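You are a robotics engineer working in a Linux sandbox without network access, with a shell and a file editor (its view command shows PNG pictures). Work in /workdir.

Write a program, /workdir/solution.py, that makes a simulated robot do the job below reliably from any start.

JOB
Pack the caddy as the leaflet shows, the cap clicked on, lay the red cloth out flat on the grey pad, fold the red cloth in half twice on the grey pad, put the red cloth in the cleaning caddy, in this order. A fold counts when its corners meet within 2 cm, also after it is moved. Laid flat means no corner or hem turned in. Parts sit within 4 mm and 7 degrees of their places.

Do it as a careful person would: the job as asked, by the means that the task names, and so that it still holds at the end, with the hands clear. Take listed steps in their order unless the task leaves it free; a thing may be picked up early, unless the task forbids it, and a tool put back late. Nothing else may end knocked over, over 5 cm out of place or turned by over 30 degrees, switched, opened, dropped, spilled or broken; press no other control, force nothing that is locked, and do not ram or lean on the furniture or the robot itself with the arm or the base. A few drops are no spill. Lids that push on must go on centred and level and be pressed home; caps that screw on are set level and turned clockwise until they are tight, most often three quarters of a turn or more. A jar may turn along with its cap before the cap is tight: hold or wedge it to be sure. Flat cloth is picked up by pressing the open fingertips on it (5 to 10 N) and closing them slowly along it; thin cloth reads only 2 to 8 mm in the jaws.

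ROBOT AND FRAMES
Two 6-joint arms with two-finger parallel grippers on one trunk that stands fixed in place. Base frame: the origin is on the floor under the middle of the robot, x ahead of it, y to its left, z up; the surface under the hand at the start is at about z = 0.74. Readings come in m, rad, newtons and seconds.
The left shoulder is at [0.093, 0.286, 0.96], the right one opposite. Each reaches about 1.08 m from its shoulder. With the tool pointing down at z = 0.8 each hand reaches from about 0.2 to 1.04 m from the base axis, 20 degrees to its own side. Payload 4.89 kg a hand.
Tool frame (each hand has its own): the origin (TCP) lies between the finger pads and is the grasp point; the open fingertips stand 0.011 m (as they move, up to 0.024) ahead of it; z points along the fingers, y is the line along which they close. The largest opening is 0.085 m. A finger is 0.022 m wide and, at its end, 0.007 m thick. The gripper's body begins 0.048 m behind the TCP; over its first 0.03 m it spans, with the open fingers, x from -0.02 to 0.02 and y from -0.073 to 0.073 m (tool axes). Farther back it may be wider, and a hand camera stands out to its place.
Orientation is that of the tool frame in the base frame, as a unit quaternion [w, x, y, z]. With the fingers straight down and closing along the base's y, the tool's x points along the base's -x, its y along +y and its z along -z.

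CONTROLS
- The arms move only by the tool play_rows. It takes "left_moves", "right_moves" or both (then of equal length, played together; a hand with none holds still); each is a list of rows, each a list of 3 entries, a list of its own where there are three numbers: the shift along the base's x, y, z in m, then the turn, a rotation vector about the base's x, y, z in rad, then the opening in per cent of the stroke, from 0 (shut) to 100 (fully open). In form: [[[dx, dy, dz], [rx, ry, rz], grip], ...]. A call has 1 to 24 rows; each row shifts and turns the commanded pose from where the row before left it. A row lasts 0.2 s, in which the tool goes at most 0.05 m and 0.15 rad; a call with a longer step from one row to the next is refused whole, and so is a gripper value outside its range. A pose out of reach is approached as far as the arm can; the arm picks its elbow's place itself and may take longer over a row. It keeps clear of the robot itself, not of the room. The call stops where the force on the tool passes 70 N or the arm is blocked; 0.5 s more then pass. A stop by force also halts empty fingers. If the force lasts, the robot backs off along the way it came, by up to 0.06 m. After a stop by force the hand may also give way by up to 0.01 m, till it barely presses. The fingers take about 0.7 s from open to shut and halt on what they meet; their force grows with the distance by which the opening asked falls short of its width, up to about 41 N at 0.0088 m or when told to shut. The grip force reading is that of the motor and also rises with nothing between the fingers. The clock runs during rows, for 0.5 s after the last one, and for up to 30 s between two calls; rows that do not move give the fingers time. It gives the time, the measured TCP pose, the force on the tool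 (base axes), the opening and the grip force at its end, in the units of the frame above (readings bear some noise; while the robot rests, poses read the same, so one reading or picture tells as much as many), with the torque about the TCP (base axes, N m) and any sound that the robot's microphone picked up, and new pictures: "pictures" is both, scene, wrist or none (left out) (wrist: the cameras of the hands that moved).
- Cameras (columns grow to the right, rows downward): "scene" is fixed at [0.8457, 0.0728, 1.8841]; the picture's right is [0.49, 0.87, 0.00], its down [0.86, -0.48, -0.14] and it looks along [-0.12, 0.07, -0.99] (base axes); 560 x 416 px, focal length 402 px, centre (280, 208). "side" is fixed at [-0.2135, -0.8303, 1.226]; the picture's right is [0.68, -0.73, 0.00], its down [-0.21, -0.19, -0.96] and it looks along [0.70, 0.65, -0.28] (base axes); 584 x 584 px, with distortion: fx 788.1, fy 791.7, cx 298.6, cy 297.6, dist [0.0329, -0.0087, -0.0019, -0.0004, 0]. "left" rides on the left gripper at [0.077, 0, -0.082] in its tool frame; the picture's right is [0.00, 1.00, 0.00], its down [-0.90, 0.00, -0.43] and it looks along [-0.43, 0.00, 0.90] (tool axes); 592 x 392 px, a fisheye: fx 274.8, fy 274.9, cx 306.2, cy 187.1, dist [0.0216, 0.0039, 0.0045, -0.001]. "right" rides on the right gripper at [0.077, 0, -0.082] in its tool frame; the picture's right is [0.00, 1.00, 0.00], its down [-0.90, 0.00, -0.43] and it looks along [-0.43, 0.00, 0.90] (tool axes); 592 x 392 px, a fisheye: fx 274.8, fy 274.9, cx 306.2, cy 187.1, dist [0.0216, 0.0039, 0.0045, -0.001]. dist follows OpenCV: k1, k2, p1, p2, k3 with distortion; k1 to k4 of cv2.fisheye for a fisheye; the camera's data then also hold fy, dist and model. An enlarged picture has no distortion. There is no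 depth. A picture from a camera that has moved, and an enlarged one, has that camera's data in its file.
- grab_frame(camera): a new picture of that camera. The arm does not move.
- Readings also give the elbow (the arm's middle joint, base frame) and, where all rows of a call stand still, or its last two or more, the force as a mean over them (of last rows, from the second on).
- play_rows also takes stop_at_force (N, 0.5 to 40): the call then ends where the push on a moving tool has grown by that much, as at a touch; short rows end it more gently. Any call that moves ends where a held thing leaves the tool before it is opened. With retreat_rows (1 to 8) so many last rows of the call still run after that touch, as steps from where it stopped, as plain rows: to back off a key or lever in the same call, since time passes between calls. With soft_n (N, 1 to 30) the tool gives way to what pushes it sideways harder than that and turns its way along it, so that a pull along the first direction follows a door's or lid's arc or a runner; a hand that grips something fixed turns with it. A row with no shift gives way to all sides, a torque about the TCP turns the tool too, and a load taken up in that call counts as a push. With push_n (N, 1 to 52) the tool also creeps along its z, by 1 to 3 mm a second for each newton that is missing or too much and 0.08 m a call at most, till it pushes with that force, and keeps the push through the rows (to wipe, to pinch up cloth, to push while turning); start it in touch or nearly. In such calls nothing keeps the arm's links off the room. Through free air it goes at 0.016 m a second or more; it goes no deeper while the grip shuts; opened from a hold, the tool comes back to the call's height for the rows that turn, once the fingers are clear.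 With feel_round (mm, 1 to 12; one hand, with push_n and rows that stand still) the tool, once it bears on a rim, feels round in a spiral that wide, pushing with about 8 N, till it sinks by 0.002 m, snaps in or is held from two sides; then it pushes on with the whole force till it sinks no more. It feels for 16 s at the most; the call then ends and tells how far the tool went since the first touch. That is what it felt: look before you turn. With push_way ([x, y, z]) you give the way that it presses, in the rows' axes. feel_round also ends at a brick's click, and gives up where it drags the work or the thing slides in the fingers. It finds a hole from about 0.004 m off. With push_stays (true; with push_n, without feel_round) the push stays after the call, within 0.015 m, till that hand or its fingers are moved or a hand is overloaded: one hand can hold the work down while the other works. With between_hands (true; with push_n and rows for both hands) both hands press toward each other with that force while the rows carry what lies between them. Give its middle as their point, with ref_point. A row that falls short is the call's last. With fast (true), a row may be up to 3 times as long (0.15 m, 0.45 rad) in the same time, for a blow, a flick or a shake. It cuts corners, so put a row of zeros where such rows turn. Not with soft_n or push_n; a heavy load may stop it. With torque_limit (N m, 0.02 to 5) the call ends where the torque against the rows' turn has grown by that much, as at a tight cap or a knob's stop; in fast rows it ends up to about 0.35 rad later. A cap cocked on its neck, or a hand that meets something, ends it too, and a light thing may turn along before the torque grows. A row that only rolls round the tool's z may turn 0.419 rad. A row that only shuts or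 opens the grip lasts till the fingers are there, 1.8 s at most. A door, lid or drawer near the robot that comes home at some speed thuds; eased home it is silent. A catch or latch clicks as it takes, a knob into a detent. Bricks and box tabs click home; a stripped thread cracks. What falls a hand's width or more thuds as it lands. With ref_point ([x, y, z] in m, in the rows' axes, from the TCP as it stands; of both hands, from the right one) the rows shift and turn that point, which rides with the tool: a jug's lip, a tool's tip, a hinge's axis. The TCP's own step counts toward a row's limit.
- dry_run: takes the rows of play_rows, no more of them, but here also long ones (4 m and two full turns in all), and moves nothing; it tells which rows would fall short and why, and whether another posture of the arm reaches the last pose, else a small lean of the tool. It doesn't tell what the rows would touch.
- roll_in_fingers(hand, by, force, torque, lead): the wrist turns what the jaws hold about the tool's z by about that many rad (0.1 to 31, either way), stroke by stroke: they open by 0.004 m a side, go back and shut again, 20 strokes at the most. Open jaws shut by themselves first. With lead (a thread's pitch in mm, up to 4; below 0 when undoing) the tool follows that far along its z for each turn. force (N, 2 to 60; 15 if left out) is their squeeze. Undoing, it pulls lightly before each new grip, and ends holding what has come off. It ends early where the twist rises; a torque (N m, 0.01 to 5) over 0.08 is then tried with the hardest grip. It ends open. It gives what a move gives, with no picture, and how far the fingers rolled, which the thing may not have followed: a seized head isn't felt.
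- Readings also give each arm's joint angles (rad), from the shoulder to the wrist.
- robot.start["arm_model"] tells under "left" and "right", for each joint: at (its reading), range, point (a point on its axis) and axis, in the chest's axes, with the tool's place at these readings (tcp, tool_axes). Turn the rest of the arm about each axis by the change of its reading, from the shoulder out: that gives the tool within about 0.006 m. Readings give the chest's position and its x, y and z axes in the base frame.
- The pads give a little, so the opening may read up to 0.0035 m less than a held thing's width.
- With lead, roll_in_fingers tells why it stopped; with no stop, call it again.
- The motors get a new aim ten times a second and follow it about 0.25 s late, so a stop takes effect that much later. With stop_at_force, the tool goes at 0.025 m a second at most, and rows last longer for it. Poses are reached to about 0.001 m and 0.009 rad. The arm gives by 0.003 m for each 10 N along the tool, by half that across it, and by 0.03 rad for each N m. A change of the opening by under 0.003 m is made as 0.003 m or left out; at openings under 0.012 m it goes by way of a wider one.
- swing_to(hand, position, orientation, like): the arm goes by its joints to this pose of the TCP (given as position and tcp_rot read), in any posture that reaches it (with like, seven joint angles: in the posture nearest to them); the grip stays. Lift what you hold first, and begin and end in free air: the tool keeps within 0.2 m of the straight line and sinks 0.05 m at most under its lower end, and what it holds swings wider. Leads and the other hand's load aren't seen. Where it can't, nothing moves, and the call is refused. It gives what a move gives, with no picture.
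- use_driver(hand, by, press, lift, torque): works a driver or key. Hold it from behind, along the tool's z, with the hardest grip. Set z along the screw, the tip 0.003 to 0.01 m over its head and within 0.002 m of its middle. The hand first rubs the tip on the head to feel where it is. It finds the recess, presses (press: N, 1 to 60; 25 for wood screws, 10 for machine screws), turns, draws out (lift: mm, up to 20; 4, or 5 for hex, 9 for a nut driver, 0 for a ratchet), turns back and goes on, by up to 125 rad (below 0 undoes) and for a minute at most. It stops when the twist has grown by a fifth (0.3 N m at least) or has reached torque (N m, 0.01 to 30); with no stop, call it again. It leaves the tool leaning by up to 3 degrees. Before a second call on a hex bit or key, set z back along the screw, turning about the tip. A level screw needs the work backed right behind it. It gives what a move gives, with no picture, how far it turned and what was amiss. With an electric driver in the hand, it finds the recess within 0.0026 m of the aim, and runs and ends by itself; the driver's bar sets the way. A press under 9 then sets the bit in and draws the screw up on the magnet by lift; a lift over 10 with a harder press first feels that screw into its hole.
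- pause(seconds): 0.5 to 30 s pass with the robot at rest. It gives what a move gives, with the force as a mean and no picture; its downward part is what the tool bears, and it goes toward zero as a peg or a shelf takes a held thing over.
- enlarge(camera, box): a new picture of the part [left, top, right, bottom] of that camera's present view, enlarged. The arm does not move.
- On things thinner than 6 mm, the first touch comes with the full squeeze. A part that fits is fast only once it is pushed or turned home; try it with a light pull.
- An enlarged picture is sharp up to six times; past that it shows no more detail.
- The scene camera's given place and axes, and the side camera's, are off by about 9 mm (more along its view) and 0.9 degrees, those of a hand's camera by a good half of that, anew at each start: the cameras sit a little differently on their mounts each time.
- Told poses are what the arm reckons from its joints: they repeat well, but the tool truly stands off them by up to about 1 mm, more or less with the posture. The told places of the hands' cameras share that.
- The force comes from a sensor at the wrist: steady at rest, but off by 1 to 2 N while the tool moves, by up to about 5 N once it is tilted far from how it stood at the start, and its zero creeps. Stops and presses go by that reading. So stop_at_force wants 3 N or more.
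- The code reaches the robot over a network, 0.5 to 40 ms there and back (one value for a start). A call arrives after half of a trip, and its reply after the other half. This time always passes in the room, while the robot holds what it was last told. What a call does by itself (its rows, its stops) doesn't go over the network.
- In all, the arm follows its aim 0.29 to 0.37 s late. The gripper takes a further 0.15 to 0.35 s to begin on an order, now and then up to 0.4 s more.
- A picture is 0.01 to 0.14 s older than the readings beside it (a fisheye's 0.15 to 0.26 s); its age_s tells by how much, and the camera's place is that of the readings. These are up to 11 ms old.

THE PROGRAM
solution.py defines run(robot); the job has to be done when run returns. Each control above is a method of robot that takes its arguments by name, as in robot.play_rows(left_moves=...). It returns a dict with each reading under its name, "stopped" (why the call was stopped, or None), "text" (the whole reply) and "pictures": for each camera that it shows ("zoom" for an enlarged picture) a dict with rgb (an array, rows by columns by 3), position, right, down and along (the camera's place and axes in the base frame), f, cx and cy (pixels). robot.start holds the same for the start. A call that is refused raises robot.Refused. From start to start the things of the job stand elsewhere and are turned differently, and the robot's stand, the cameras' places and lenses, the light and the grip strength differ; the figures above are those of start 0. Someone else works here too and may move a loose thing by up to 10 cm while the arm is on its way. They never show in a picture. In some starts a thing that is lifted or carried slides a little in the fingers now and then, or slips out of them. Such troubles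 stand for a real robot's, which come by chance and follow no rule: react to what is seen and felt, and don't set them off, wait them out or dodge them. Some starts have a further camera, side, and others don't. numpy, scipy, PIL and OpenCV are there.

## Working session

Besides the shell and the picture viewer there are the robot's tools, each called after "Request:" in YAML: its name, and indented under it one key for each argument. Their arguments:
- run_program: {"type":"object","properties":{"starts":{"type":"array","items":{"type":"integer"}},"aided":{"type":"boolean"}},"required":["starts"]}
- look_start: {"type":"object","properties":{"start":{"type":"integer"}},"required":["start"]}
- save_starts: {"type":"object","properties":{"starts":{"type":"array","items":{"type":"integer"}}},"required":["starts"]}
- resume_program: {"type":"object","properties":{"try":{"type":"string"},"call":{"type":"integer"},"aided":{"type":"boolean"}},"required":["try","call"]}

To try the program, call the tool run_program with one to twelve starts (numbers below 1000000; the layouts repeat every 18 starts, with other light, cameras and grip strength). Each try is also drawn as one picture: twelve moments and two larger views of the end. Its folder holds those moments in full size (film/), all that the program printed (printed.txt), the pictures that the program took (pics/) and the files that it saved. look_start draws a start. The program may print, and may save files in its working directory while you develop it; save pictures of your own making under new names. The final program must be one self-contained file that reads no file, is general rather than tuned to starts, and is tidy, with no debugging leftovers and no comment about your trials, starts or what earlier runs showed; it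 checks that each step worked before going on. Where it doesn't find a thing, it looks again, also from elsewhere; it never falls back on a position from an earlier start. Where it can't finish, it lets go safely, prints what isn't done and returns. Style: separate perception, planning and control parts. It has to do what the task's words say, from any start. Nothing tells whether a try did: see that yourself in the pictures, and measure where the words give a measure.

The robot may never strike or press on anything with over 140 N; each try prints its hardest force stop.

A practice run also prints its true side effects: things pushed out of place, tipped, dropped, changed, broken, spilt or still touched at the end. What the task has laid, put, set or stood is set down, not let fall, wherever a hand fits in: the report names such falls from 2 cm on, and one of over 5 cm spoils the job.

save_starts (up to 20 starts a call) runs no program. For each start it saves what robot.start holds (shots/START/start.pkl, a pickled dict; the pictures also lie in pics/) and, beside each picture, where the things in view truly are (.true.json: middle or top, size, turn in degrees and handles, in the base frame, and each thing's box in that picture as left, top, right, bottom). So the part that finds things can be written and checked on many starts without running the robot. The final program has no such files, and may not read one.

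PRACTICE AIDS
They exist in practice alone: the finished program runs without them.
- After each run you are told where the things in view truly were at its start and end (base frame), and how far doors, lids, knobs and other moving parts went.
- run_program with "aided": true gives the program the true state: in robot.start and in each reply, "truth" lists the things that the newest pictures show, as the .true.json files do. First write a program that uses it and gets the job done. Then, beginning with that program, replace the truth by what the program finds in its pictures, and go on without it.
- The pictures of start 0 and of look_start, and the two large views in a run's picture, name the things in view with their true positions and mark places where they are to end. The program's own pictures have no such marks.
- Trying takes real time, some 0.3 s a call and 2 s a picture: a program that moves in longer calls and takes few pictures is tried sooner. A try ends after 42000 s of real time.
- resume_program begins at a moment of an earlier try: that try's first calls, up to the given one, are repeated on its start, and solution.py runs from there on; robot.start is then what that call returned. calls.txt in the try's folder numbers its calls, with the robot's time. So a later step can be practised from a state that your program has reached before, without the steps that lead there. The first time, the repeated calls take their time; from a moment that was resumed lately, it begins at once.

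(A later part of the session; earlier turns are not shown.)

```bash
cd /workdir/dev; cat src/72_survey.py src/40_cloth.py
```

```text
# ======================================================================================
# Control: looking
# ======================================================================================

FAIR_FIT, GOOD_FIT, SURE_FIT = 0.55, 0.68, 0.79


class Survey:
    """Takes pictures, and keeps the room up to date with what they show."""

    def __init__(self, rig, room):
        self.rig, self.room = rig, room
        self.views = {part: [] for part in PARTS}
        self.cap_known = False

    def begin(self):
        """Finds the pad, and from its outline how each camera sits on its mount."""
        rig, room = self.rig, self.room
        rig.move(PARKING)
        for _ in range(3):
            scene = rig.look("scene")
            room.pad = Pad.spot(scene)
            if room.pad:
                break
        else:
            raise Trouble("the grey pad is not to be seen")
        seen, room.leaflet = room.pad, spot_leaflet(scene, room.pad)
        for _ in range(2):
            views = self.pad_views("left", 1.0) + self.pad_views("right", -1.0)
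            guess = next(filter(None, map(Pad.spot, views)), room.pad)
            room.pad, shares = calibrate(guess, views, 0.05, 0.01)
            log("calibrated", room.pad.p, np.round(shares, 2))  #D
            if np.median(shares) > 0.6:
                break
        room.pad = calibrate(self.touch_pad(), views, 0.005)[0]
        log("touched", room.pad.p)  #D
        rig.park()
        aim_camera(scene, seen.p, room.pad.p)
        calibrate(room.pad, [rig.zoom("scene", room.pad.p, 0.56)], 1e-5)
        room.outline = spot_table(scene, room.table)

    def touch_pad(self):
        """The pad's pose, with its height as the shut fingertips feel it."""
        rig, pad = self.rig, self.room.pad
        tool = Pose(pad.apply([-0.08, -0.06, finger_reach(0.0)]), tool_axes())
        rig.travel("right", tool.raised(0.04), 0.0)
        touched = (rig.move({"right": tool.raised(0.006)}, step=0.005, stop_at_force=4.0)
                   or rig.move({"right": tool.raised(-0.008)}, step=0.001, stop_at_force=3.0))
        height = rig.pose("right").p[2] - tool.p[2]
        rig.move({"right": tool.raised(0.04)})
        return pad.raised(height) if touched and abs(height) < 0.006 else pad

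    def pad_views(self, hand, side):
        rig, views = self.rig, []
        rig.park(other_hand(hand))
        for yaws, leans in (((0.0,), (0.45,)), ((-1.5 * side, -1.2 * side), (-0.2, 0.0, 0.2)),
                            ((0.0,), (-0.1, 0.1)), ((1.5 * side, 1.2 * side), (-0.2, 0.0, 0.2)),
                            ((2.6 * side, 2.2 * side), (-0.5, -0.7))):
            pose = plan_look(rig.arms[hand], rig.cameras[hand].mount, self.room.pad.p, 0.38,
                             self.room, yaws, leans)
            if pose:
                rig.travel(hand, pose)
                views.append(rig.look(hand))
        return views

    def screened(self, view, without=None):
        return view.behind(self.room.boxes(without, cloth=False))

    def overview(self):
        """Finds the caddy, the leaflet, the loose parts and the cloth with the scene camera."""
        rig, room = self.rig, self.room
        rig.park()
        scene = rig.look("scene")
        room.leaflet = spot_leaflet(scene, room.pad)
        rough = Caddy.spot(scene, room.table) or room.caddy
        if rough is None:
            raise Trouble("the caddy is not to be seen")
        room.caddy = rough
        zooms = [rig.zoom("scene", rough.raised(Caddy.HEIGHT).p, 0.42)]
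        room.caddy = Caddy.refine(rough, [zooms[0].behind(room.part_boxes())], 0.01)[0]
        earlier, room.loose = room.loose, {}
        for part in (BOTTLE, ERASER, BRUSH, CAP):
            if part in room.packed:
                continue
            hints = [scene.on_level(middle, room.table + 0.02)
                     for middle in colour_blobs(self.screened(scene), part.key, room.outline)[:3]]
            best = FAIR_FIT
            for hint in ([earlier[part].p] if part in earlier else []) + hints:
                view = next((z for z in zooms if z.frames(hint, 75)), None)
                if view is None:
                    view = rig.zoom("scene", hint, 0.42)
                    zooms.append(view)
                best = max(best, self.spot(part, view, best))
                if best > SURE_FIT:
                    break
        room.heap = spot_heap(scene.behind(room.part_boxes()), room.table, room.outline)
        told(self)  #D

    def cloth(self):
        """Finds the caddy and the cloth, and takes the cloth's shape from an enlarged view."""
        rig, room = self.rig, self.room
        for _ in range(3):
            self.overview()
            if room.heap:
                middle = at_height(room.heap.pose.p, room.level_at(room.heap.pose.p) + 0.002)
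                size = max(2 * np.linalg.norm(room.heap.half[:2]) + 0.06, 0.3)
                sheet = Sheet(rig.zoom("scene", middle, size).behind(room.part_boxes() + [room.leaflet]),
                              middle, size + 0.04, room.outline)
                if sheet.share:
                    return sheet
        raise Trouble("the cloth is not to be seen")

    def spot(self, part, view, least):
        """Seeks a part in a view and notes its pose if the fit passes least; returns the fit, or zero."""
        view = self.screened(view, part)
        pose, score = spot_part(part, view, self.room.outline, self.room.level_at)
        log("  spot", part.name, view.camera.name, round(score, 2), pose and pose.p)  #D
        if score > least:
            self.room.loose[part], self.views[part] = pose, [view]
            self.cap_known &= part is not CAP
        return score if score > least else 0.0

    def peer(self, hand, point, distance, **choices):
        """Takes the hand's camera to where it looks at the point; tells whether it could."""
        rig = self.rig
        pose = plan_look(rig.arms[hand], rig.cameras[hand].mount, point, distance, self.room, **choices)
        if pose:
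            rig.park(other_hand(hand))
            rig.travel(hand, pose, STROKE)
        return pose is not None

    def find(self, part):
        """Looks for a part with the scene camera, then with the hands' cameras all over the table."""
        rig, room = self.rig, self.room
        self.overview()
        seat = room.seat(part)
        if part not in room.loose or np.linalg.norm((room.loose[part].p - seat.p)[:2]) < 0.03:
            self.check_seat(part)
        for y, x in itertools.product((0.3, 0.0, -0.3, 0.55, -0.55), (-0.08, 0.16)):
            hand, point = HANDS[y < 0], room.pad.apply([x, y, 0.0])
            if part not in room.loose and self.peer(hand, point, 0.4):
                self.spot(part, rig.zoom(hand, point, 0.42), GOOD_FIT)
        if part not in room.loose:
            raise Trouble("the %s is not to be seen" % part.name)

    def close_up(self, hand, part, pose):
        return self.screened(self.rig.zoom(hand, pose.p, 1.1 * part.size.max() + 0.05), part)

    def check_loose(self, hand, part):
        """Takes a close look at a loose part, and finds it anew if it has been moved."""
        room = self.room
        view = self.close_up(hand, part, room.loose[part])
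        pose, score = refine_part(part, room.loose[part], [view])
        unmoved = np.linalg.norm(pose.p - room.loose[part].p) < 0.004
        log("  check", part.name, round(score, 2), off(self.rig, part, pose))  #D
        if score > GOOD_FIT:
            self.views[part] = self.views[part][-2:] + [view] if unmoved else [view]
            room.loose[part] = refine_part(part, pose, self.views[part], reaches=(0.004, 0.003))[0]
            log("  joint", len(self.views[part]), off(self.rig, part, room.loose[part]))  #D
            return room.loose[part]
        propped, score = refine_part(part, pose, self.views[part][-2:] + [view],
                                     (0.01, 0.01, 0.01, 0.2, 0.2, 0.2), (0.015, 0.008, 0.004, 0.002))
        log("  propped", round(score, 2), off(self.rig, part, propped))  #D
        if not self.spot(part, self.rig.zoom(hand, pose.p, 0.4), max(score - 0.05, FAIR_FIT)):
            if score < GOOD_FIT:
                del room.loose[part]
                raise Trouble("the %s is not where it was seen" % part.name)
            room.loose[part], self.views[part] = propped, self.views[part] + [view]
        return room.loose[part]

    def check_cap(self):
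        """Looks at an end of the loose cap, to tell its open end from its top."""
        rig, room = self.rig, self.room
        cap = room.loose[CAP]
        for hand in sorted(HANDS, key=lambda h: np.linalg.norm(cap.p - rig.arms[h].base)):
            endwise = wrap(bearing(cap.R[:, 2]) - rig.arms[hand].outward(cap.p), math.pi)
            choices = {} if abs(cap.R[2, 2]) > 0.7 else dict(
                yaws=endwise + np.array([0.0, 0.5, -0.5, 0.8, -0.8]), leans=(0.35, 0.6))
            if self.peer(hand, cap.p, 0.22, **choices):
                cap = self.check_loose(hand, CAP)
                view = self.views[CAP][-1]
                seen = refine_part(CAP, cap, [view], reaches=(0.003, 0.0015))[0]
                facing = cap.R[:, 2] @ unit(view.pose.p - cap.p)
                log("  hollow", round(hollowness(view, seen), 2), round(facing, 2))  #D
                if abs(facing) > 0.3:
                    if (hollowness(view, seen) > 0.2) == (facing > 0):
                        room.loose[CAP] = Pose(cap.p, cap.R * [1, -1, -1])
                    self.cap_known = True
                    return

    def check_caddy(self, hand, point):
        """Takes a close look at the caddy round a point; returns how far that point has moved."""
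        rig, room = self.rig, self.room
        part, held = rig.loads[hand] or (None, None)
        screens = room.part_boxes(part) + (part.boxes(rig.pose(hand) @ held) if part else [])
        before = room.caddy
        pose, share = Caddy.refine(before, [rig.zoom(hand, point, 0.3).behind(screens)])
        log("  caddy", round(share, 2), caddy_off(rig, pose))  #D
        if share < FAIR_FIT:
            wide = rig.look(hand).behind(screens)
            guesses = [before, Caddy.spot(rig.look("scene"), room.table), Caddy.spot(wide, room.table)]
            pose, share = max((Caddy.refine(guess, [wide], 0.02) for guess in guesses if guess),
                              key=lambda fit: fit[1])
            log("  caddy anew", round(share, 2), caddy_off(rig, pose))  #D
            if share < 0.4:
                raise Trouble("the caddy is not where it was seen")
        room.caddy = pose
        return np.linalg.norm((pose @ before.inverse()).apply(point) - point)

    def track_caddy(self, screen):
        """Looks past the hands and a screen at the caddy; returns how its tray has shifted."""
        rig, room = self.rig, self.room
        before, screens = room.caddy, room.part_boxes() + [screen]
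        pose, share = Caddy.refine(before, [rig.zoom("scene", before.p, 0.42).behind(screens)], 0.01)
        log("  tracked", round(share, 2), caddy_off(rig, pose))  #D
        if share < FAIR_FIT:
            guess = Caddy.spot(rig.look("scene"), room.table) or before
            pose, share = Caddy.refine(guess, [rig.zoom("scene", guess.p, 0.42).behind([screen])], 0.02)
            log("  tracked anew", round(share, 2), caddy_off(rig, pose))  #D
        if share > FAIR_FIT:
            room.caddy = pose
        return room.caddy.apply(Caddy.TRAY_MIDDLE) - before.apply(Caddy.TRAY_MIDDLE)

    def check_seat(self, part):
        """Looks at a part's place; a part that is seen there counts as loose at that pose."""
        room = self.room
        elsewhere, room.loose[part] = room.loose.get(part), room.seat(part).raised(0.01)
        reached = self.peer("right", room.seat(part).p, 0.24, leans=np.arange(0.2, 0.9, 0.1))
        del room.loose[part]
        if not reached:
            raise Trouble("the caddy is out of reach")
        self.check_caddy("right", room.seat(part).p)
        seat = room.seat(part)
        view = self.close_up("right", part, seat)
        fits = [refine_part(part, seat.raised(height), [view], (0.001, 0.001, 0.004, 0.03, 0.03, 0.05),
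                            (0.006, 0.004, 0.002)) for height in (0.0, 0.01, 0.02)]
        pose, score = max(fits, key=lambda fit: fit[1] - 4.0 * abs(fit[0].p[2] - seat.p[2]))
        log("  seated", part.name, [round(f[1], 2) for f in fits], (pose.p - seat.p) * 1000, round(part.offset(pose, seat)[1], 3), off(self.rig, part, pose))  #D
        if score > 0.45:
            room.loose[part], self.views[part] = pose, []
        elif elsewhere:
            room.loose[part] = elsewhere
# ======================================================================================
# Perception: the cloth
# ======================================================================================

CLOTH_SIDE = 0.296
# With no, one and two folds: by how much a side may be short or long, and the outline uneven.
TOLERANCES = ((0.008, 0.012, 0.007), (0.008, 0.013, 0.008), (0.012, 0.015, 0.012))


def disc(radius):
    return cv2.getStructuringElement(cv2.MORPH_ELLIPSE, (2 * radius + 1,) * 2)


class Edge:
    """A stretch of the cloth's outline, with a point for each millimetre and the cloth on its left."""

    def __init__(self, line, merit=0.0):
        self.line, self.merit = line, merit
        self.length = Sheet.STEP * (len(line) - 1)

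    def at(self, run):
        """The point this far along, and the way out of the cloth there."""
        index = int(np.clip(run / Sheet.STEP, 0, len(self.line) - 1))
        near = self.line[max(index - 22, 0):index + 23]
        return self.line[index], np.cross(unit(near[-1] - near[0]), UP)


class Sheet:
    """The cloth as one view shows it, laid onto a level plane; share is how much of it lies open."""

    STEP = 0.001

    def __init__(self, view, centre, size, table):
        self.plan = Plan(centre, size, self.STEP)
        self.rgb = cv2.GaussianBlur(self.plan.picture(view), (0, 0), 0.8)
        self.colours = Colours(self.rgb)
        self.seen = self.plan.seen(view) & within(table, self.plan.points, -0.004)
        self.mask = self.segment()
        self.share = self.mask.sum() * (self.STEP / CLOTH_SIDE) ** 2
        self.outline = np.zeros((0, 3))
        if self.share:
            contour = cv2.findContours(self.mask, cv2.RETR_EXTERNAL, cv2.CHAIN_APPROX_NONE)[0][0]
            self.outline = self.evenly(self.plan.point(contour[:, 0]))

    def segment(self):
        """The checks that are red or pink, and the white ones among and beside them."""
        colours = self.colours
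        pink = cv2.morphologyEx((colours.pink & self.seen).astype(np.uint8), cv2.MORPH_OPEN, disc(1))
        labels, count = ndimage.label(cv2.morphologyEx(pink, cv2.MORPH_CLOSE, disc(10)))
        sizes = np.bincount(labels.ravel(), minlength=2)[1:]
        if sizes.max() * self.STEP ** 2 < 0.001:
            return np.zeros_like(pink)
        core = ndimage.binary_fill_holes(labels == 1 + sizes.argmax()).astype(np.uint8)
        weight = (core & pink).astype(np.float32)
        red = self.rgb[..., 0]
        usual = cv2.blur(red * weight, (61, 61)) / (cv2.blur(weight, (61, 61)) + 1e-6)
        white = ((red > 0.72 * usual) & (colours.redness > -0.1) & ~colours.wood & ~colours.yellow
                 & (cv2.dilate(core, disc(22)) > 0) & self.seen)
        mask = cv2.morphologyEx((white | (weight > 0)).astype(np.uint8), cv2.MORPH_OPEN, disc(1))
        mask = cv2.morphologyEx(mask | cv2.erode(core, disc(5)), cv2.MORPH_CLOSE, disc(2))
        labels, _ = ndimage.label(mask)
        return ndimage.binary_fill_holes(
            labels == 1 + np.bincount(labels.ravel())[1:].argmax()).astype(np.uint8)

    def evenly(self, points):
        """A closed line, smoothed, counterclockwise and with a point for each millimetre."""
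        points = ndimage.gaussian_filter1d(points, 1.2, axis=0, mode="wrap")
        if np.cross(points - points.mean(0), np.roll(points, -1, 0) - points)[:, 2].sum() < 0:
            points = points[::-1]
        points = np.vstack([points, points[:1]])
        run = np.append(0.0, np.cumsum(np.linalg.norm(np.diff(points, axis=0), axis=1)))
        return np.column_stack([np.interp(np.arange(0, run[-1], self.STEP), run, c) for c in points.T])

    def bends(self, reach=16):
        """By how much the outline turns left round each of its points."""
        line = self.outline
        ahead, behind = np.roll(line, -reach, 0) - line, line - np.roll(line, reach, 0)
        return np.arctan2(np.cross(behind, ahead)[:, 2], (behind * ahead).sum(1))

    def alignment(self):
        """0 to 1 for each point of the outline: how well the checks run along it, as at a hem."""
        line = ndimage.gaussian_filter1d(self.outline, 6, axis=0, mode="wrap")
        inward = np.cross(UP, np.roll(line, -1, 0) - np.roll(line, 1, 0))
        inward /= np.linalg.norm(inward, axis=1, keepdims=True)
        cells = self.plan.cell(line[:, None] + np.arange(0.003, 0.0245, self.STEP)[:, None] * inward[:, None])
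        strip = cv2.remap(self.colours.redness.astype(np.float32), *np.float32(cells.transpose(2, 0, 1)),
                          cv2.INTER_LINEAR)

        def along(values):
            return ndimage.uniform_filter1d(values, 43, axis=0, mode="wrap")

        base = along(strip).mean(1) ** 2
        stripes = along(strip).var(1) * np.maximum(along(strip.mean(1) ** 2) - base, 0.0)
        return 2 * np.sqrt(stripes) / (along((strip ** 2).mean(1)) - base + 1e-9)

    def hems(self):
        """Stretches of the outline that are hems rather than folds, the best first."""
        count, bends = len(self.outline), self.bends()
        peaks = (bends == ndimage.maximum_filter1d(bends, 21, mode="wrap")) & (bends > 0.55)
        worth = np.clip(self.alignment() - 0.55, -0.2, 0.25) / 0.25
        worth[peaks & (bends > 1.15) | (bends < -1.0)] = -count
        line, peaks, hems = np.vstack([self.outline] * 3), np.flatnonzero(np.tile(peaks, 3)), []
        first, size = np.meshgrid(np.arange(count, 2 * count, 2), np.arange(60, min(300, count // 2), 2))
        early, late = line[first + 30] - line[first], line[first + size] - line[first + size - 30]
        least = 0.7 if self.share > 0.35 else 0.15
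        straight = (early * late).sum(-1) > least * (early ** 2).sum(-1)
        while first.size:
            total = np.cumsum(np.tile(worth, 3))
            merits = np.where(straight, total[first + size] - total[first - 1], 0.0)
            if merits.max() < 25:
                break
            a, b = first.flat[merits.argmax()], (first + size).flat[merits.argmax()]
            worth[np.arange(a, b) % count] = -count
            a = min(peaks[(peaks > a - 36) & (peaks < a + 10)], key=lambda i: abs(i - a), default=a)
            b = min(peaks[(peaks < b + 36) & (peaks > b - 10)], key=lambda i: abs(i - b), default=b)
            hems.append(Edge(line[a:b + 1], self.STEP * merits.max()))
        return hems

    def tips(self, shunned=None):
        """Where the outline juts out; first what looks like a corner and is far from the shunned point."""
        bends, aligned = self.bends(25), self.alignment()
        peaks = np.flatnonzero((bends == ndimage.maximum_filter1d(bends, 41, mode="wrap")) & (bends > 0.5))
        scores = np.minimum(bends, 1.6) + np.roll(aligned, 28) + np.roll(aligned, -28)
        if shunned is not None:
            scores += 10 * np.linalg.norm(self.outline - shunned, axis=1)
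        return self.outline[peaks[np.argsort(-scores[peaks])]]

    def ends(self):
        """The two points of the outline that lie farthest apart."""
        points = self.outline[::3]
        return points[list(np.unravel_index(cdist(points, points).argmax(), (len(points),) * 2))]

    def depth(self, points):
        """How far inside the outline the points lie; below zero outside."""
        cells = np.clip(self.plan.cell(points).round().astype(int), 0, len(self.mask) - 1)
        return (np.where(self.mask[cells[:, 1], cells[:, 0]] > 0, 1.0, -1.0)
                * cdist(np.asarray(points)[:, :2], self.outline[:, :2]).min(1))


class Quad:
    """Four straight edges fitted to a sheet's outline; edge i runs from corner i to the next."""

    def __init__(self, sheet):
        self.sheet, line = sheet, sheet.outline
        middle, _, angle = cv2.minAreaRect((1000 * line[:, :2]).astype(np.float32))
        middle = at_height(np.array(middle) / 1000, sheet.plan.z)
        self.outs, offsets = [], []
        for quarter in range(4):
            out = heading(wrap(math.radians(angle), math.pi / 2) + quarter * math.pi / 2)
            depth, across = (line - middle) @ out, (line - middle) @ np.cross(UP, out)
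            near = (depth > 0.6 * depth.max()) & (np.abs(across) < 0.85 * np.abs(across).max())
            depth, across, weights = depth[near], across[near], np.ones(near.sum())
            for scale in (0.008, 0.004, 0.002, 0.002):
                slope, offset = np.polyfit(across, depth, 1, w=weights)
                inside = offset + slope * across - depth
                weights = 1 / (1 + (inside / np.where(inside > 0, scale, 2 * scale)) ** 2)
            self.outs.append(unit(out - slope * np.cross(UP, out)))
            offsets.append(self.outs[-1] @ (middle + offset * out))
        self.corners = np.array([at_height(np.linalg.solve(
            [self.outs[i - 1][:2], self.outs[i][:2]], [offsets[i - 1], offsets[i]]), middle[2])
            for i in range(4)])
        self.middle = self.corners.mean(0)
        self.lengths = np.linalg.norm(np.roll(self.corners, -1, 0) - self.corners, axis=1)
        self.blunt = cdist(self.corners, line).min(1)
        inside = np.array(offsets) - line @ np.transpose(self.outs)
        self.dents = np.array([inside[inside.argmin(1) == i, i].max(initial=0.0) for i in range(4)])
        self.bulge = -inside.min()

    def midpoint(self, edge):
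        return (self.corners[edge] + self.corners[(edge + 1) % 4]) / 2

    def flaw(self, folds):
        """Why this is not the whole cloth, lying neatly and folded across these edges; None if it is."""
        wanted = np.full(4, CLOTH_SIDE)
        for edge in folds:
            wanted[[(edge - 1) % 4, (edge + 1) % 4]] /= 2
        under, over, ragged = TOLERANCES[len(folds)]
        if (wanted - self.lengths).max() > under or (self.lengths - wanted).max() > over:
            return "its sides measure %s mm" % np.round(1000 * self.lengths).astype(int).tolist()
        if max(self.dents.max(), self.bulge, self.blunt.max() - 0.003) > ragged:
            return "its outline is ragged"
        return None
```

```bash
cd /workdir/dev; cat src/00_head.py src/10_geom.py src/30_fixtures.py src/55_room.py
```

```text
"""Pack the cleaning caddy, then spread, fold and stow the red cloth."""

import copy
import functools
import heapq
import itertools
import math

import cv2
import numpy as np
from scipy import ndimage
from scipy.spatial import ConvexHull
from scipy.spatial.distance import cdist
from scipy.spatial.transform import Rotation

HANDS = ("left", "right")
STROKE = 0.085
UP = np.array([0.0, 0.0, 1.0])


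class Trouble(Exception):
    """A step cannot go on as planned."""


class Stopped(Trouble):
    """The robot ended a motion early."""
# ======================================================================================
# Geometry
# ======================================================================================

def unit(v):
    v = np.asarray(v, float)
    return v / max(np.linalg.norm(v), 1e-12)


def turn(vector):
    """Rotation matrix of a rotation vector."""
    return cv2.Rodrigues(np.asarray(vector, float))[0]


def turn_between(a, b):
    """Rotation vector, in base axes, that takes orientation a to orientation b."""
    return Rotation.from_matrix(b @ a.T).as_rotvec()


def wrap(angle, period=2 * math.pi):
    return (angle + period / 2) % period - period / 2


def heading(angle):
    return np.array([math.cos(angle), math.sin(angle), 0.0])


def bearing(v):
    return math.atan2(v[1], v[0])


def at_height(point, z):
    return np.array([point[0], point[1], z], float)


def tool_axes(yaw=0.0, lean=0.0):
    """Fingers down and closing across the heading yaw, leaning toward it by lean."""
    return turn(UP * yaw) @ turn([0.0, -lean, 0.0]) @ np.diag([-1.0, 1.0, -1.0])


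class Pose:
    """A position p and an orientation R."""

    def __init__(self, p, R=None):
        self.p = np.array(p, float)
        self.R = np.eye(3) if R is None else np.array(R, float)

    def __matmul__(self, other):
        return Pose(self.p + self.R @ other.p, self.R @ other.R)

    def inverse(self):
        return Pose(-self.R.T @ self.p, self.R.T)

    def apply(self, points):
        return np.asarray(points, float) @ self.R.T + self.p

    def shifted(self, shift):
        return Pose(self.p + shift, self.R)

    def raised(self, height):
        return self.shifted(UP * height)

    def nudged(self, change):
        """Shifted by change[:3] and turned by change[3:], both in the parent's axes."""
        return Pose(self.p + change[:3], turn(change[3:6]) @ self.R)

    def toward(self, other, part):
        return Pose(self.p + part * (other.p - self.p),
                    turn(part * turn_between(self.R, other.R)) @ self.R)


class Box:
    """An obstacle; a round one is a cylinder about its own z."""

    def __init__(self, pose, size, is_round=False):
        self.pose, self.half, self.round = pose, np.array(size, float) / 2, is_round


class Boxes:
    """Several boxes, stacked so that many points are tested at once."""

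    def __init__(self, boxes):
        self.p = np.reshape([b.pose.p for b in boxes], (-1, 3))
        self.R = np.reshape([b.pose.R for b in boxes], (-1, 3, 3))
        self.half = np.reshape([b.half for b in boxes], (-1, 3))
        self.round = np.array([b.round for b in boxes], bool)

    def local(self, points):
        return (np.reshape(points, (1, -1, 3)) - self.p[:, None]) @ self.R

    def distances(self, points):
        """From each point to the nearest box; below zero inside."""
        local = np.abs(self.local(points))
        local[self.round, :, 0] = np.linalg.norm(local[self.round, :, :2], axis=-1)
        local[self.round, :, 1] = 0.0
        beyond = local - self.half[:, None]
        return (np.linalg.norm(np.maximum(beyond, 0), axis=-1)
                + np.minimum(beyond.max(-1), 0)).min(0, initial=1.0)

    def gap(self, balls):
        return float((self.distances(balls[:, :3]) - balls[:, 3]).min())

    def hide(self, eye, points):
        """Which of the points lie inside a box, or behind one as seen from the eye."""
        start = self.local(eye)
        way = self.local(points) - start
        way[np.abs(way) < 1e-9] = 1e-9
        a, b = ((side * self.half[:, None] - start) / way for side in (1, -1))
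        enters, leaves = np.minimum(a, b).max(-1), np.maximum(a, b).min(-1)
        return ((enters < np.minimum(leaves, 1.0)) & (leaves > 0)).any(0)
# ======================================================================================
# Perception: the pad, the caddy and the leaflet
# ======================================================================================

TABLE_HEIGHT = 0.74
WORK_AREA = ((0.9, 0.0, TABLE_HEIGHT), (0.9, 1.7))


def best_rectangle(plan, inside, around, size, yaws):
    """The level pose of a rectangle that is full of one mask and ringed by another."""
    reach = int(np.hypot(*size) / 2 / plan.step) + 8
    grid = np.stack(np.meshgrid(*[np.arange(-reach, reach + 1)] * 2), -1) * plan.step
    best = (-1.0, None)
    for yaw in yaws:
        beyond = (np.abs(grid @ turn(UP * yaw)[:2, :2]) - np.array(size) / 2).max(-1)
        body, ring = beyond < 0, (beyond > 0) & (beyond < 0.015)
        score = sum(share * cv2.filter2D(mask.astype(np.float32), -1,
                                         (kernel / kernel.sum()).astype(np.float32),
                                         borderType=cv2.BORDER_CONSTANT)
                    for share, mask, kernel in ((0.6, inside, body), (0.4, around, ring)))
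        _, top, _, cell = cv2.minMaxLoc(score)
        if top > best[0]:
            best = (top, Pose(plan.point(cell), turn(UP * yaw)))
    return best


class Pad:
    """The grey pad; its frame lies in the middle of its top."""

    SIDE, THICKNESS = 0.356, 0.004

    @classmethod
    def edges(cls, eye):
        edges = Edges.frame(np.zeros(3), [cls.SIDE] * 2, NOT_GREEN, 0.008)
        flank_shows = ((eye - edges.points) * edges.outward).sum(1) > 0
        edges.points[flank_shows, 2] = -cls.THICKNESS
        return edges

    @classmethod
    def spot(cls, view):
        plan = Plan(*WORK_AREA, 0.005)
        colours = Colours(plan.picture(view))
        score, pose = best_rectangle(plan, colours.dark & plan.seen(view), colours.green,
                                     [cls.SIDE] * 2, np.radians(np.arange(-45, 45, 3)))
        return pose.raised(cls.THICKNESS) if score > 0.6 else None


def calibrate(pad, views, pad_doubt, height_doubt=1e-5):
    """Fits the pad's pose, and the way each camera sits on its mount, to views of the pad.

    Returns the pose and, for each view, the share of the pad's outline that fits."""
    cameras = list({v.camera.name: v.camera for v in views}.values())
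    before = {c.name: c.correction for c in cameras}
    doubt = np.concatenate([[pad_doubt, pad_doubt, height_doubt, 4 * pad_doubt]] + [
        [0.004] * 3 + [0.008] * 3 if c.name in HANDS else [0.01] * 3 + [0.02] * 3 for c in cameras])

    def unpack(x):
        return (pad.nudged(np.array([x[0], x[1], x[2], 0, 0, x[3]])),
                {c.name: before[c.name].nudged(x[4 + 6 * i:10 + 6 * i])
                 for i, c in enumerate(cameras)})

    def misses(x):
        pose, corrections = unpack(x)
        return np.concatenate([m.misses(pose, m.view.told @ corrections[m.view.camera.name])
                               for m in matches])

    x, pose = np.zeros(len(doubt)), pad
    for reach in (0.022, 0.014, 0.008, 0.004, 0.003):
        matches = [Matches(v, pose, Pad.edges(pose.inverse().apply(v.pose.p)), reach) for v in views]
        x = solve(misses, doubt, x, 0.4 * reach)
        pose, corrections = unpack(x)
        for camera in cameras:
            camera.correction = corrections[camera.name]
    return pose, [(np.abs(m.misses(pose)) < 0.0012).sum() / max(m.tried, 1) for m in matches]


def aim_camera(view, seen, true):
    """Turns the view's camera on its mount so that what it saw at one point lies at another."""
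    a, b = (unit(view.pose.inverse().apply(p)) for p in (seen, true))
    view.camera.correction = view.camera.correction @ Pose(np.zeros(3), turn(np.cross(a, b)))


class Caddy:
    """The caddy; its frame lies under its middle, with x toward the block of sockets."""

    SIZE, BLOCK, HEIGHT = (0.28, 0.224), 0.07, 0.042
    WALL, WALL_HEIGHT, FLOOR, SOCKET_DEPTH = 0.007, 0.028, 0.006, 0.034
    TRAY_MIDDLE = np.array([-0.031, 0.0, FLOOR])
    ROUND_SOCKET = np.array([0.105, 0.068, HEIGHT])
    WIDE_SOCKET = np.array([0.105, -0.003, HEIGHT])
    SMALL_SOCKET = np.array([0.105, -0.072, HEIGHT])

    @classmethod
    def edges(cls, eye):
        edges = (Edges.ring(cls.ROUND_SOCKET, 0.022, BRIGHT, inward=True)
                 + Edges.frame(cls.WIDE_SOCKET, (0.047, 0.027), BRIGHT, 0.003, inward=True)
                 + Edges.frame(cls.SMALL_SOCKET, (0.018, 0.018), BRIGHT, 0.002, inward=True))
        top = Edges.frame(np.array([0.105, 0.0, cls.HEIGHT]), (cls.BLOCK, cls.SIZE[1]), WOODEN)
        top = top.only((top.outward[:, 0] > -0.5) & (((eye - top.points) * top.outward).sum(1) < 0))
        foot = Edges.frame(np.zeros(3), cls.SIZE, WOODEN, 0.008)
        return edges + top + foot.only(((eye - foot.points) * foot.outward).sum(1) > 0.02)

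    @classmethod
    def spot(cls, view, table):
        plan = Plan(at_height(WORK_AREA[0], table + 0.025), WORK_AREA[1], 0.005)
        colours = Colours(plan.picture(view))
        score, pose = best_rectangle(plan, colours.wood, ~colours.wood, cls.SIZE,
                                     np.radians(np.arange(-90, 90, 4)))
        if score < 0.65:
            return None
        guesses = [Pose(at_height(pose.p, table), pose.R @ turn(UP * a)) for a in (0, math.pi)]
        return max((cls.refine(g, [view], 0.02) for g in guesses), key=lambda fit: fit[1])[0]

    @classmethod
    def refine(cls, pose, views, reach=0.005):
        return fit_pose(cls, pose, views, [reach, reach, 0.0007, 0, 0, 4 * reach],
                        [r for r in (0.02, 0.01, 0.005, 0.0025, 0.0015) if r <= reach])

    @classmethod
    def boxes(cls, pose):
        (length, width), wall, high = cls.SIZE, cls.WALL, cls.WALL_HEIGHT
        shapes = [((0.105, 0, cls.HEIGHT / 2), (cls.BLOCK, width, cls.HEIGHT)),
                  (((wall - length) / 2, 0, high / 2), (wall, width, high)),
                  ((0, (width - wall) / 2, high / 2), (length, wall, high)),
                  ((0, (wall - width) / 2, high / 2), (length, wall, high))]
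        return [Box(pose @ Pose(middle), size) for middle, size in shapes]


def spot_leaflet(view, pad):
    """A box round the leaflet, which leans back from its lower edge behind the pad."""
    plan = Plan(pad.apply([0.3, 0.0, -Pad.THICKNESS]), (0.4, 1.1), 0.004)
    colours = Colours(plan.picture(view))
    white = colours.grey & (colours.level > 1.45 * np.median(colours.level[colours.green]))
    white = cv2.morphologyEx(white.astype(np.uint8), cv2.MORPH_CLOSE, np.ones((3, 3)))
    labels, count = ndimage.label(white)
    sizes = np.bincount(labels.ravel(), minlength=2)[1:]
    foot, yaw, width = pad.apply([Pad.SIDE / 2, 0.0, 0.0]), 0.0, 0.7
    if count and sizes.max() * plan.step ** 2 > 0.01:
        sheet = labels == 1 + sizes.argmax()
        rows = np.flatnonzero(sheet.any(1))
        front = plan.point(np.column_stack([sheet[rows].argmax(1), rows]))
        best = 0
        for angle in np.radians(np.arange(-35, 36, 1.0)):
            depth = front @ heading(angle)
            near = depth < np.sort(depth)[4] + 0.007
            if near.sum() > max(best, 40):
                best, side = near.sum(), front[near] @ heading(angle + math.pi / 2)
                foot = (np.sort(depth)[4] * heading(angle)
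                        + (side.min() + side.max()) / 2 * heading(angle + math.pi / 2))
                yaw, width = angle, np.ptp(side) + 0.02
    leaning = Pose(at_height(foot, plan.z), turn(UP * yaw) @ turn([0.0, 0.55, 0.0]))
    return Box(leaning @ Pose([0.05, 0.0, 0.16]), (0.1, width, 0.38))


def spot_table(view, table):
    """The outline of the green table, as far as the view shows it."""
    plan = Plan(at_height(WORK_AREA[0], table), WORK_AREA[1], 0.005)
    green = Colours(plan.picture(view)).green & plan.seen(view)
    green = cv2.morphologyEx(green.astype(np.uint8), cv2.MORPH_OPEN, np.ones((5, 5)))
    labels, _ = ndimage.label(green)
    large = np.flatnonzero(np.bincount(labels.ravel()) * plan.step ** 2 > 0.02)
    return ConvexHull(plan.points[np.isin(labels, large) & (labels > 0)][:, :2]).equations


def within(outline, points, margin=0.0):
    return (np.asarray(points)[..., :2] @ outline[:, :2].T + outline[:, 2] < margin).all(-1)


def spot_heap(view, table, outline):
    """A box round the cloth, however it lies."""
    plan = Plan(at_height(WORK_AREA[0], table + 0.015), WORK_AREA[1], 0.005)
    pink = Colours(plan.picture(view)).rosy & plan.seen(view) & within(outline, plan.points, -0.01)
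    labels, _ = ndimage.label(cv2.morphologyEx(pink.astype(np.uint8), cv2.MORPH_CLOSE, np.ones((7, 7))))
    sizes = np.bincount(labels.ravel(), minlength=2)[1:]
    if sizes.max() * plan.step ** 2 < 0.003:
        return None
    cells = np.argwhere(labels == 1 + sizes.argmax())[:, ::-1].astype(np.float32)
    middle, size, angle = cv2.minAreaRect(cells)
    return Box(Pose(at_height(plan.point(middle), table + 0.03), turn(UP * math.radians(angle))),
               np.append(np.array(size) * plan.step, 0.06))
SLIDE = 0.03


class Room:
    """What stands where, as far as it is known."""

    SEATS = {part: Pose(socket + UP * (middle - Caddy.SOCKET_DEPTH), turn(UP * math.pi / 2))
             for part, socket, middle in ((BOTTLE, Caddy.ROUND_SOCKET, 0.063),
                                          (CAP, Caddy.ROUND_SOCKET, 0.116),
                                          (ERASER, Caddy.WIDE_SOCKET, 0.0425),
                                          (BRUSH, Caddy.SMALL_SOCKET, 0.0675))}

    def __init__(self):
        self.pad = self.caddy = self.leaflet = self.heap = self.outline = None
        self.loose = {}
        self.packed = set()

    @property
    def table(self):
        return self.pad.p[2] - Pad.THICKNESS

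    @property
    def brink(self):
        """How far before the pad's middle the table ends."""
        runs = np.arange(Pad.SIDE / 2, 0.4, 0.002)
        return runs[within(self.outline, self.pad.apply(np.outer(runs, [-1.0, 0.0, 0.0])))].max(initial=runs[0])

    def seat(self, part):
        return self.caddy @ self.SEATS[part]

    def level_at(self, points):
        """Height of the table, the pad or the caddy under the points."""
        level = np.where((np.abs(self.pad.inverse().apply(points)[..., :2]) < Pad.SIDE / 2).all(-1),
                         self.pad.p[2], self.table)
        if self.caddy is None:
            return level
        local = self.caddy.inverse().apply(points)[..., :2]
        floor = np.where(local[..., 0] > Caddy.SIZE[0] / 2 - Caddy.BLOCK, Caddy.HEIGHT, Caddy.FLOOR)
        return np.where((np.abs(local) < np.array(Caddy.SIZE) / 2).all(-1), self.table + floor, level)

    def part_boxes(self, without=None):
        poses = {**self.loose, **{part: self.seat(part) for part in self.packed}}
        return [box for part, pose in poses.items() if part is not without
                for box in part.boxes(pose)]

    def boxes(self, without=None, cloth=True):
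        """All that stands up from the table."""
        return (self.part_boxes(without) + ([] if self.caddy is None else Caddy.boxes(self.caddy))
                + [box for box in (self.leaflet, self.heap if cloth else None) if box is not None])


def glide(arm, a, b):
    """Close poses from a to b, along which the wrist stays inside its range."""
    tilt = np.cross(a.R[:, 2], b.R[:, 2])
    tilt = unit(tilt) * math.atan2(np.linalg.norm(tilt), a.R[:, 2] @ b.R[:, 2])
    first, last = arm.roll(a), arm.roll(b)

    def between(count):
        return [arm.rolled(a.p + t * (b.p - a.p), turn(t * tilt) @ a.R[:, 2], first + t * (last - first))
                for t in np.arange(count + 1) / count]

    rough = between(8)
    swing = max(np.linalg.norm(turn_between(p.R, q.R)) for p, q in zip(rough, rough[1:])) * 8
    return between(max(1, math.ceil(np.linalg.norm(b.p - a.p) / 0.038), math.ceil(swing / 0.125)))[1:]


def plan_route(arm, start, goal, gap, room, other_arm, load=None):
    """A path from start to goal that keeps clear and low; load is (part, its pose in the tool)."""
    boxes = Boxes(room.boxes(without=load and load[0]))

    def clearance(pose):
        balls = arm.balls(pose, gap)
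        if load:
            balls = np.vstack([balls, load[0].balls_at((pose @ load[1]).raised(-SLIDE / 2))])
        return min(boxes.gap(balls), (balls[:, 2] - balls[:, 3]).min() - room.pad.p[2],
                   ball_gap(balls, other_arm) - 0.01)

    def lifted(pose, height):
        return arm.drawn_in(Pose(at_height(pose.p, height), pose.R))

    def least_height(pose, margin):
        return next((z for z in np.arange(pose.p[2], 1.3, 0.015)
                     if clearance(lifted(pose, z)) > margin), np.inf)

    def route(track, margin):
        """The track, raised over what is in its way."""
        needs = [min(margin, at_start + 0.25 * np.linalg.norm(q.p - start.p),
                     at_goal + 0.25 * np.linalg.norm(q.p - goal.p)) for q in track]
        heights = np.array([least_height(q, need) for q, need in zip(track, needs)])
        if not np.isfinite(heights).all():
            return None
        bumps = np.where(heights > [q.p[2] for q in track], heights, 0.0)
        apart = np.abs(np.subtract.outer(*[np.arange(len(track))] * 2))
        heights = np.maximum(heights, (bumps - 0.025 * np.maximum(apart - 1, 0)).max(1))
        path = [start] + [lifted(q, z) for q, z in zip(track, heights)] + [goal]
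        needs = [at_start] + needs + [at_goal]
        for a, b, need in zip(path, path[1:], np.minimum(needs[:-1], needs[1:])):
            if not arm.reaches(b, 0.003) or clearance(a.toward(b, 0.5)) < min(need, 0.012) - 0.002:
                return None
        return [b for a, b in zip(path, path[1:])
                if np.linalg.norm(b.p - a.p) + np.abs(b.R - a.R).max() > 1e-4] or [goal]

    at_start, at_goal = clearance(start) - 0.002, clearance(goal) - 0.002
    direct = [start] + glide(arm, start, goal)
    hubs = [arm.drawn_in(direct[len(direct) // 2], inward) for inward in (0.12, 0.25)]
    tracks = [direct] + [[start] + glide(arm, start, hub) + glide(arm, hub, goal) for hub in hubs]
    for margin in (0.028, 0.012):
        routes = []
        for track in tracks:
            routes += filter(None, [route(track, margin)])
            if routes and not load:
                break
        if routes:
            return min(routes, key=lambda r: sum(q.p[2] - room.table for q in r))
    raise Trouble("no free way for the hand")


def plan_look(arm, mount, target, distance, room, yaws=(0.0, 0.6, -0.6, 1.2, -1.2), leans=None):
    """A pose from which the hand's camera looks at the target from this far; None if there is none."""
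    boxes = Boxes(room.boxes())
    for lean in np.arange(-0.2, 0.9, 0.1) if leans is None else leans:
        for yaw in yaws:
            R = tool_axes(arm.outward(target) + yaw, lean)
            pose = Pose(target - R @ (distance * mount.R[:, 2] + mount.p), R)
            if arm.reaches(pose, 0.02) and boxes.gap(arm.balls(pose, STROKE)) > 0.035:
                return pose
    return None
```

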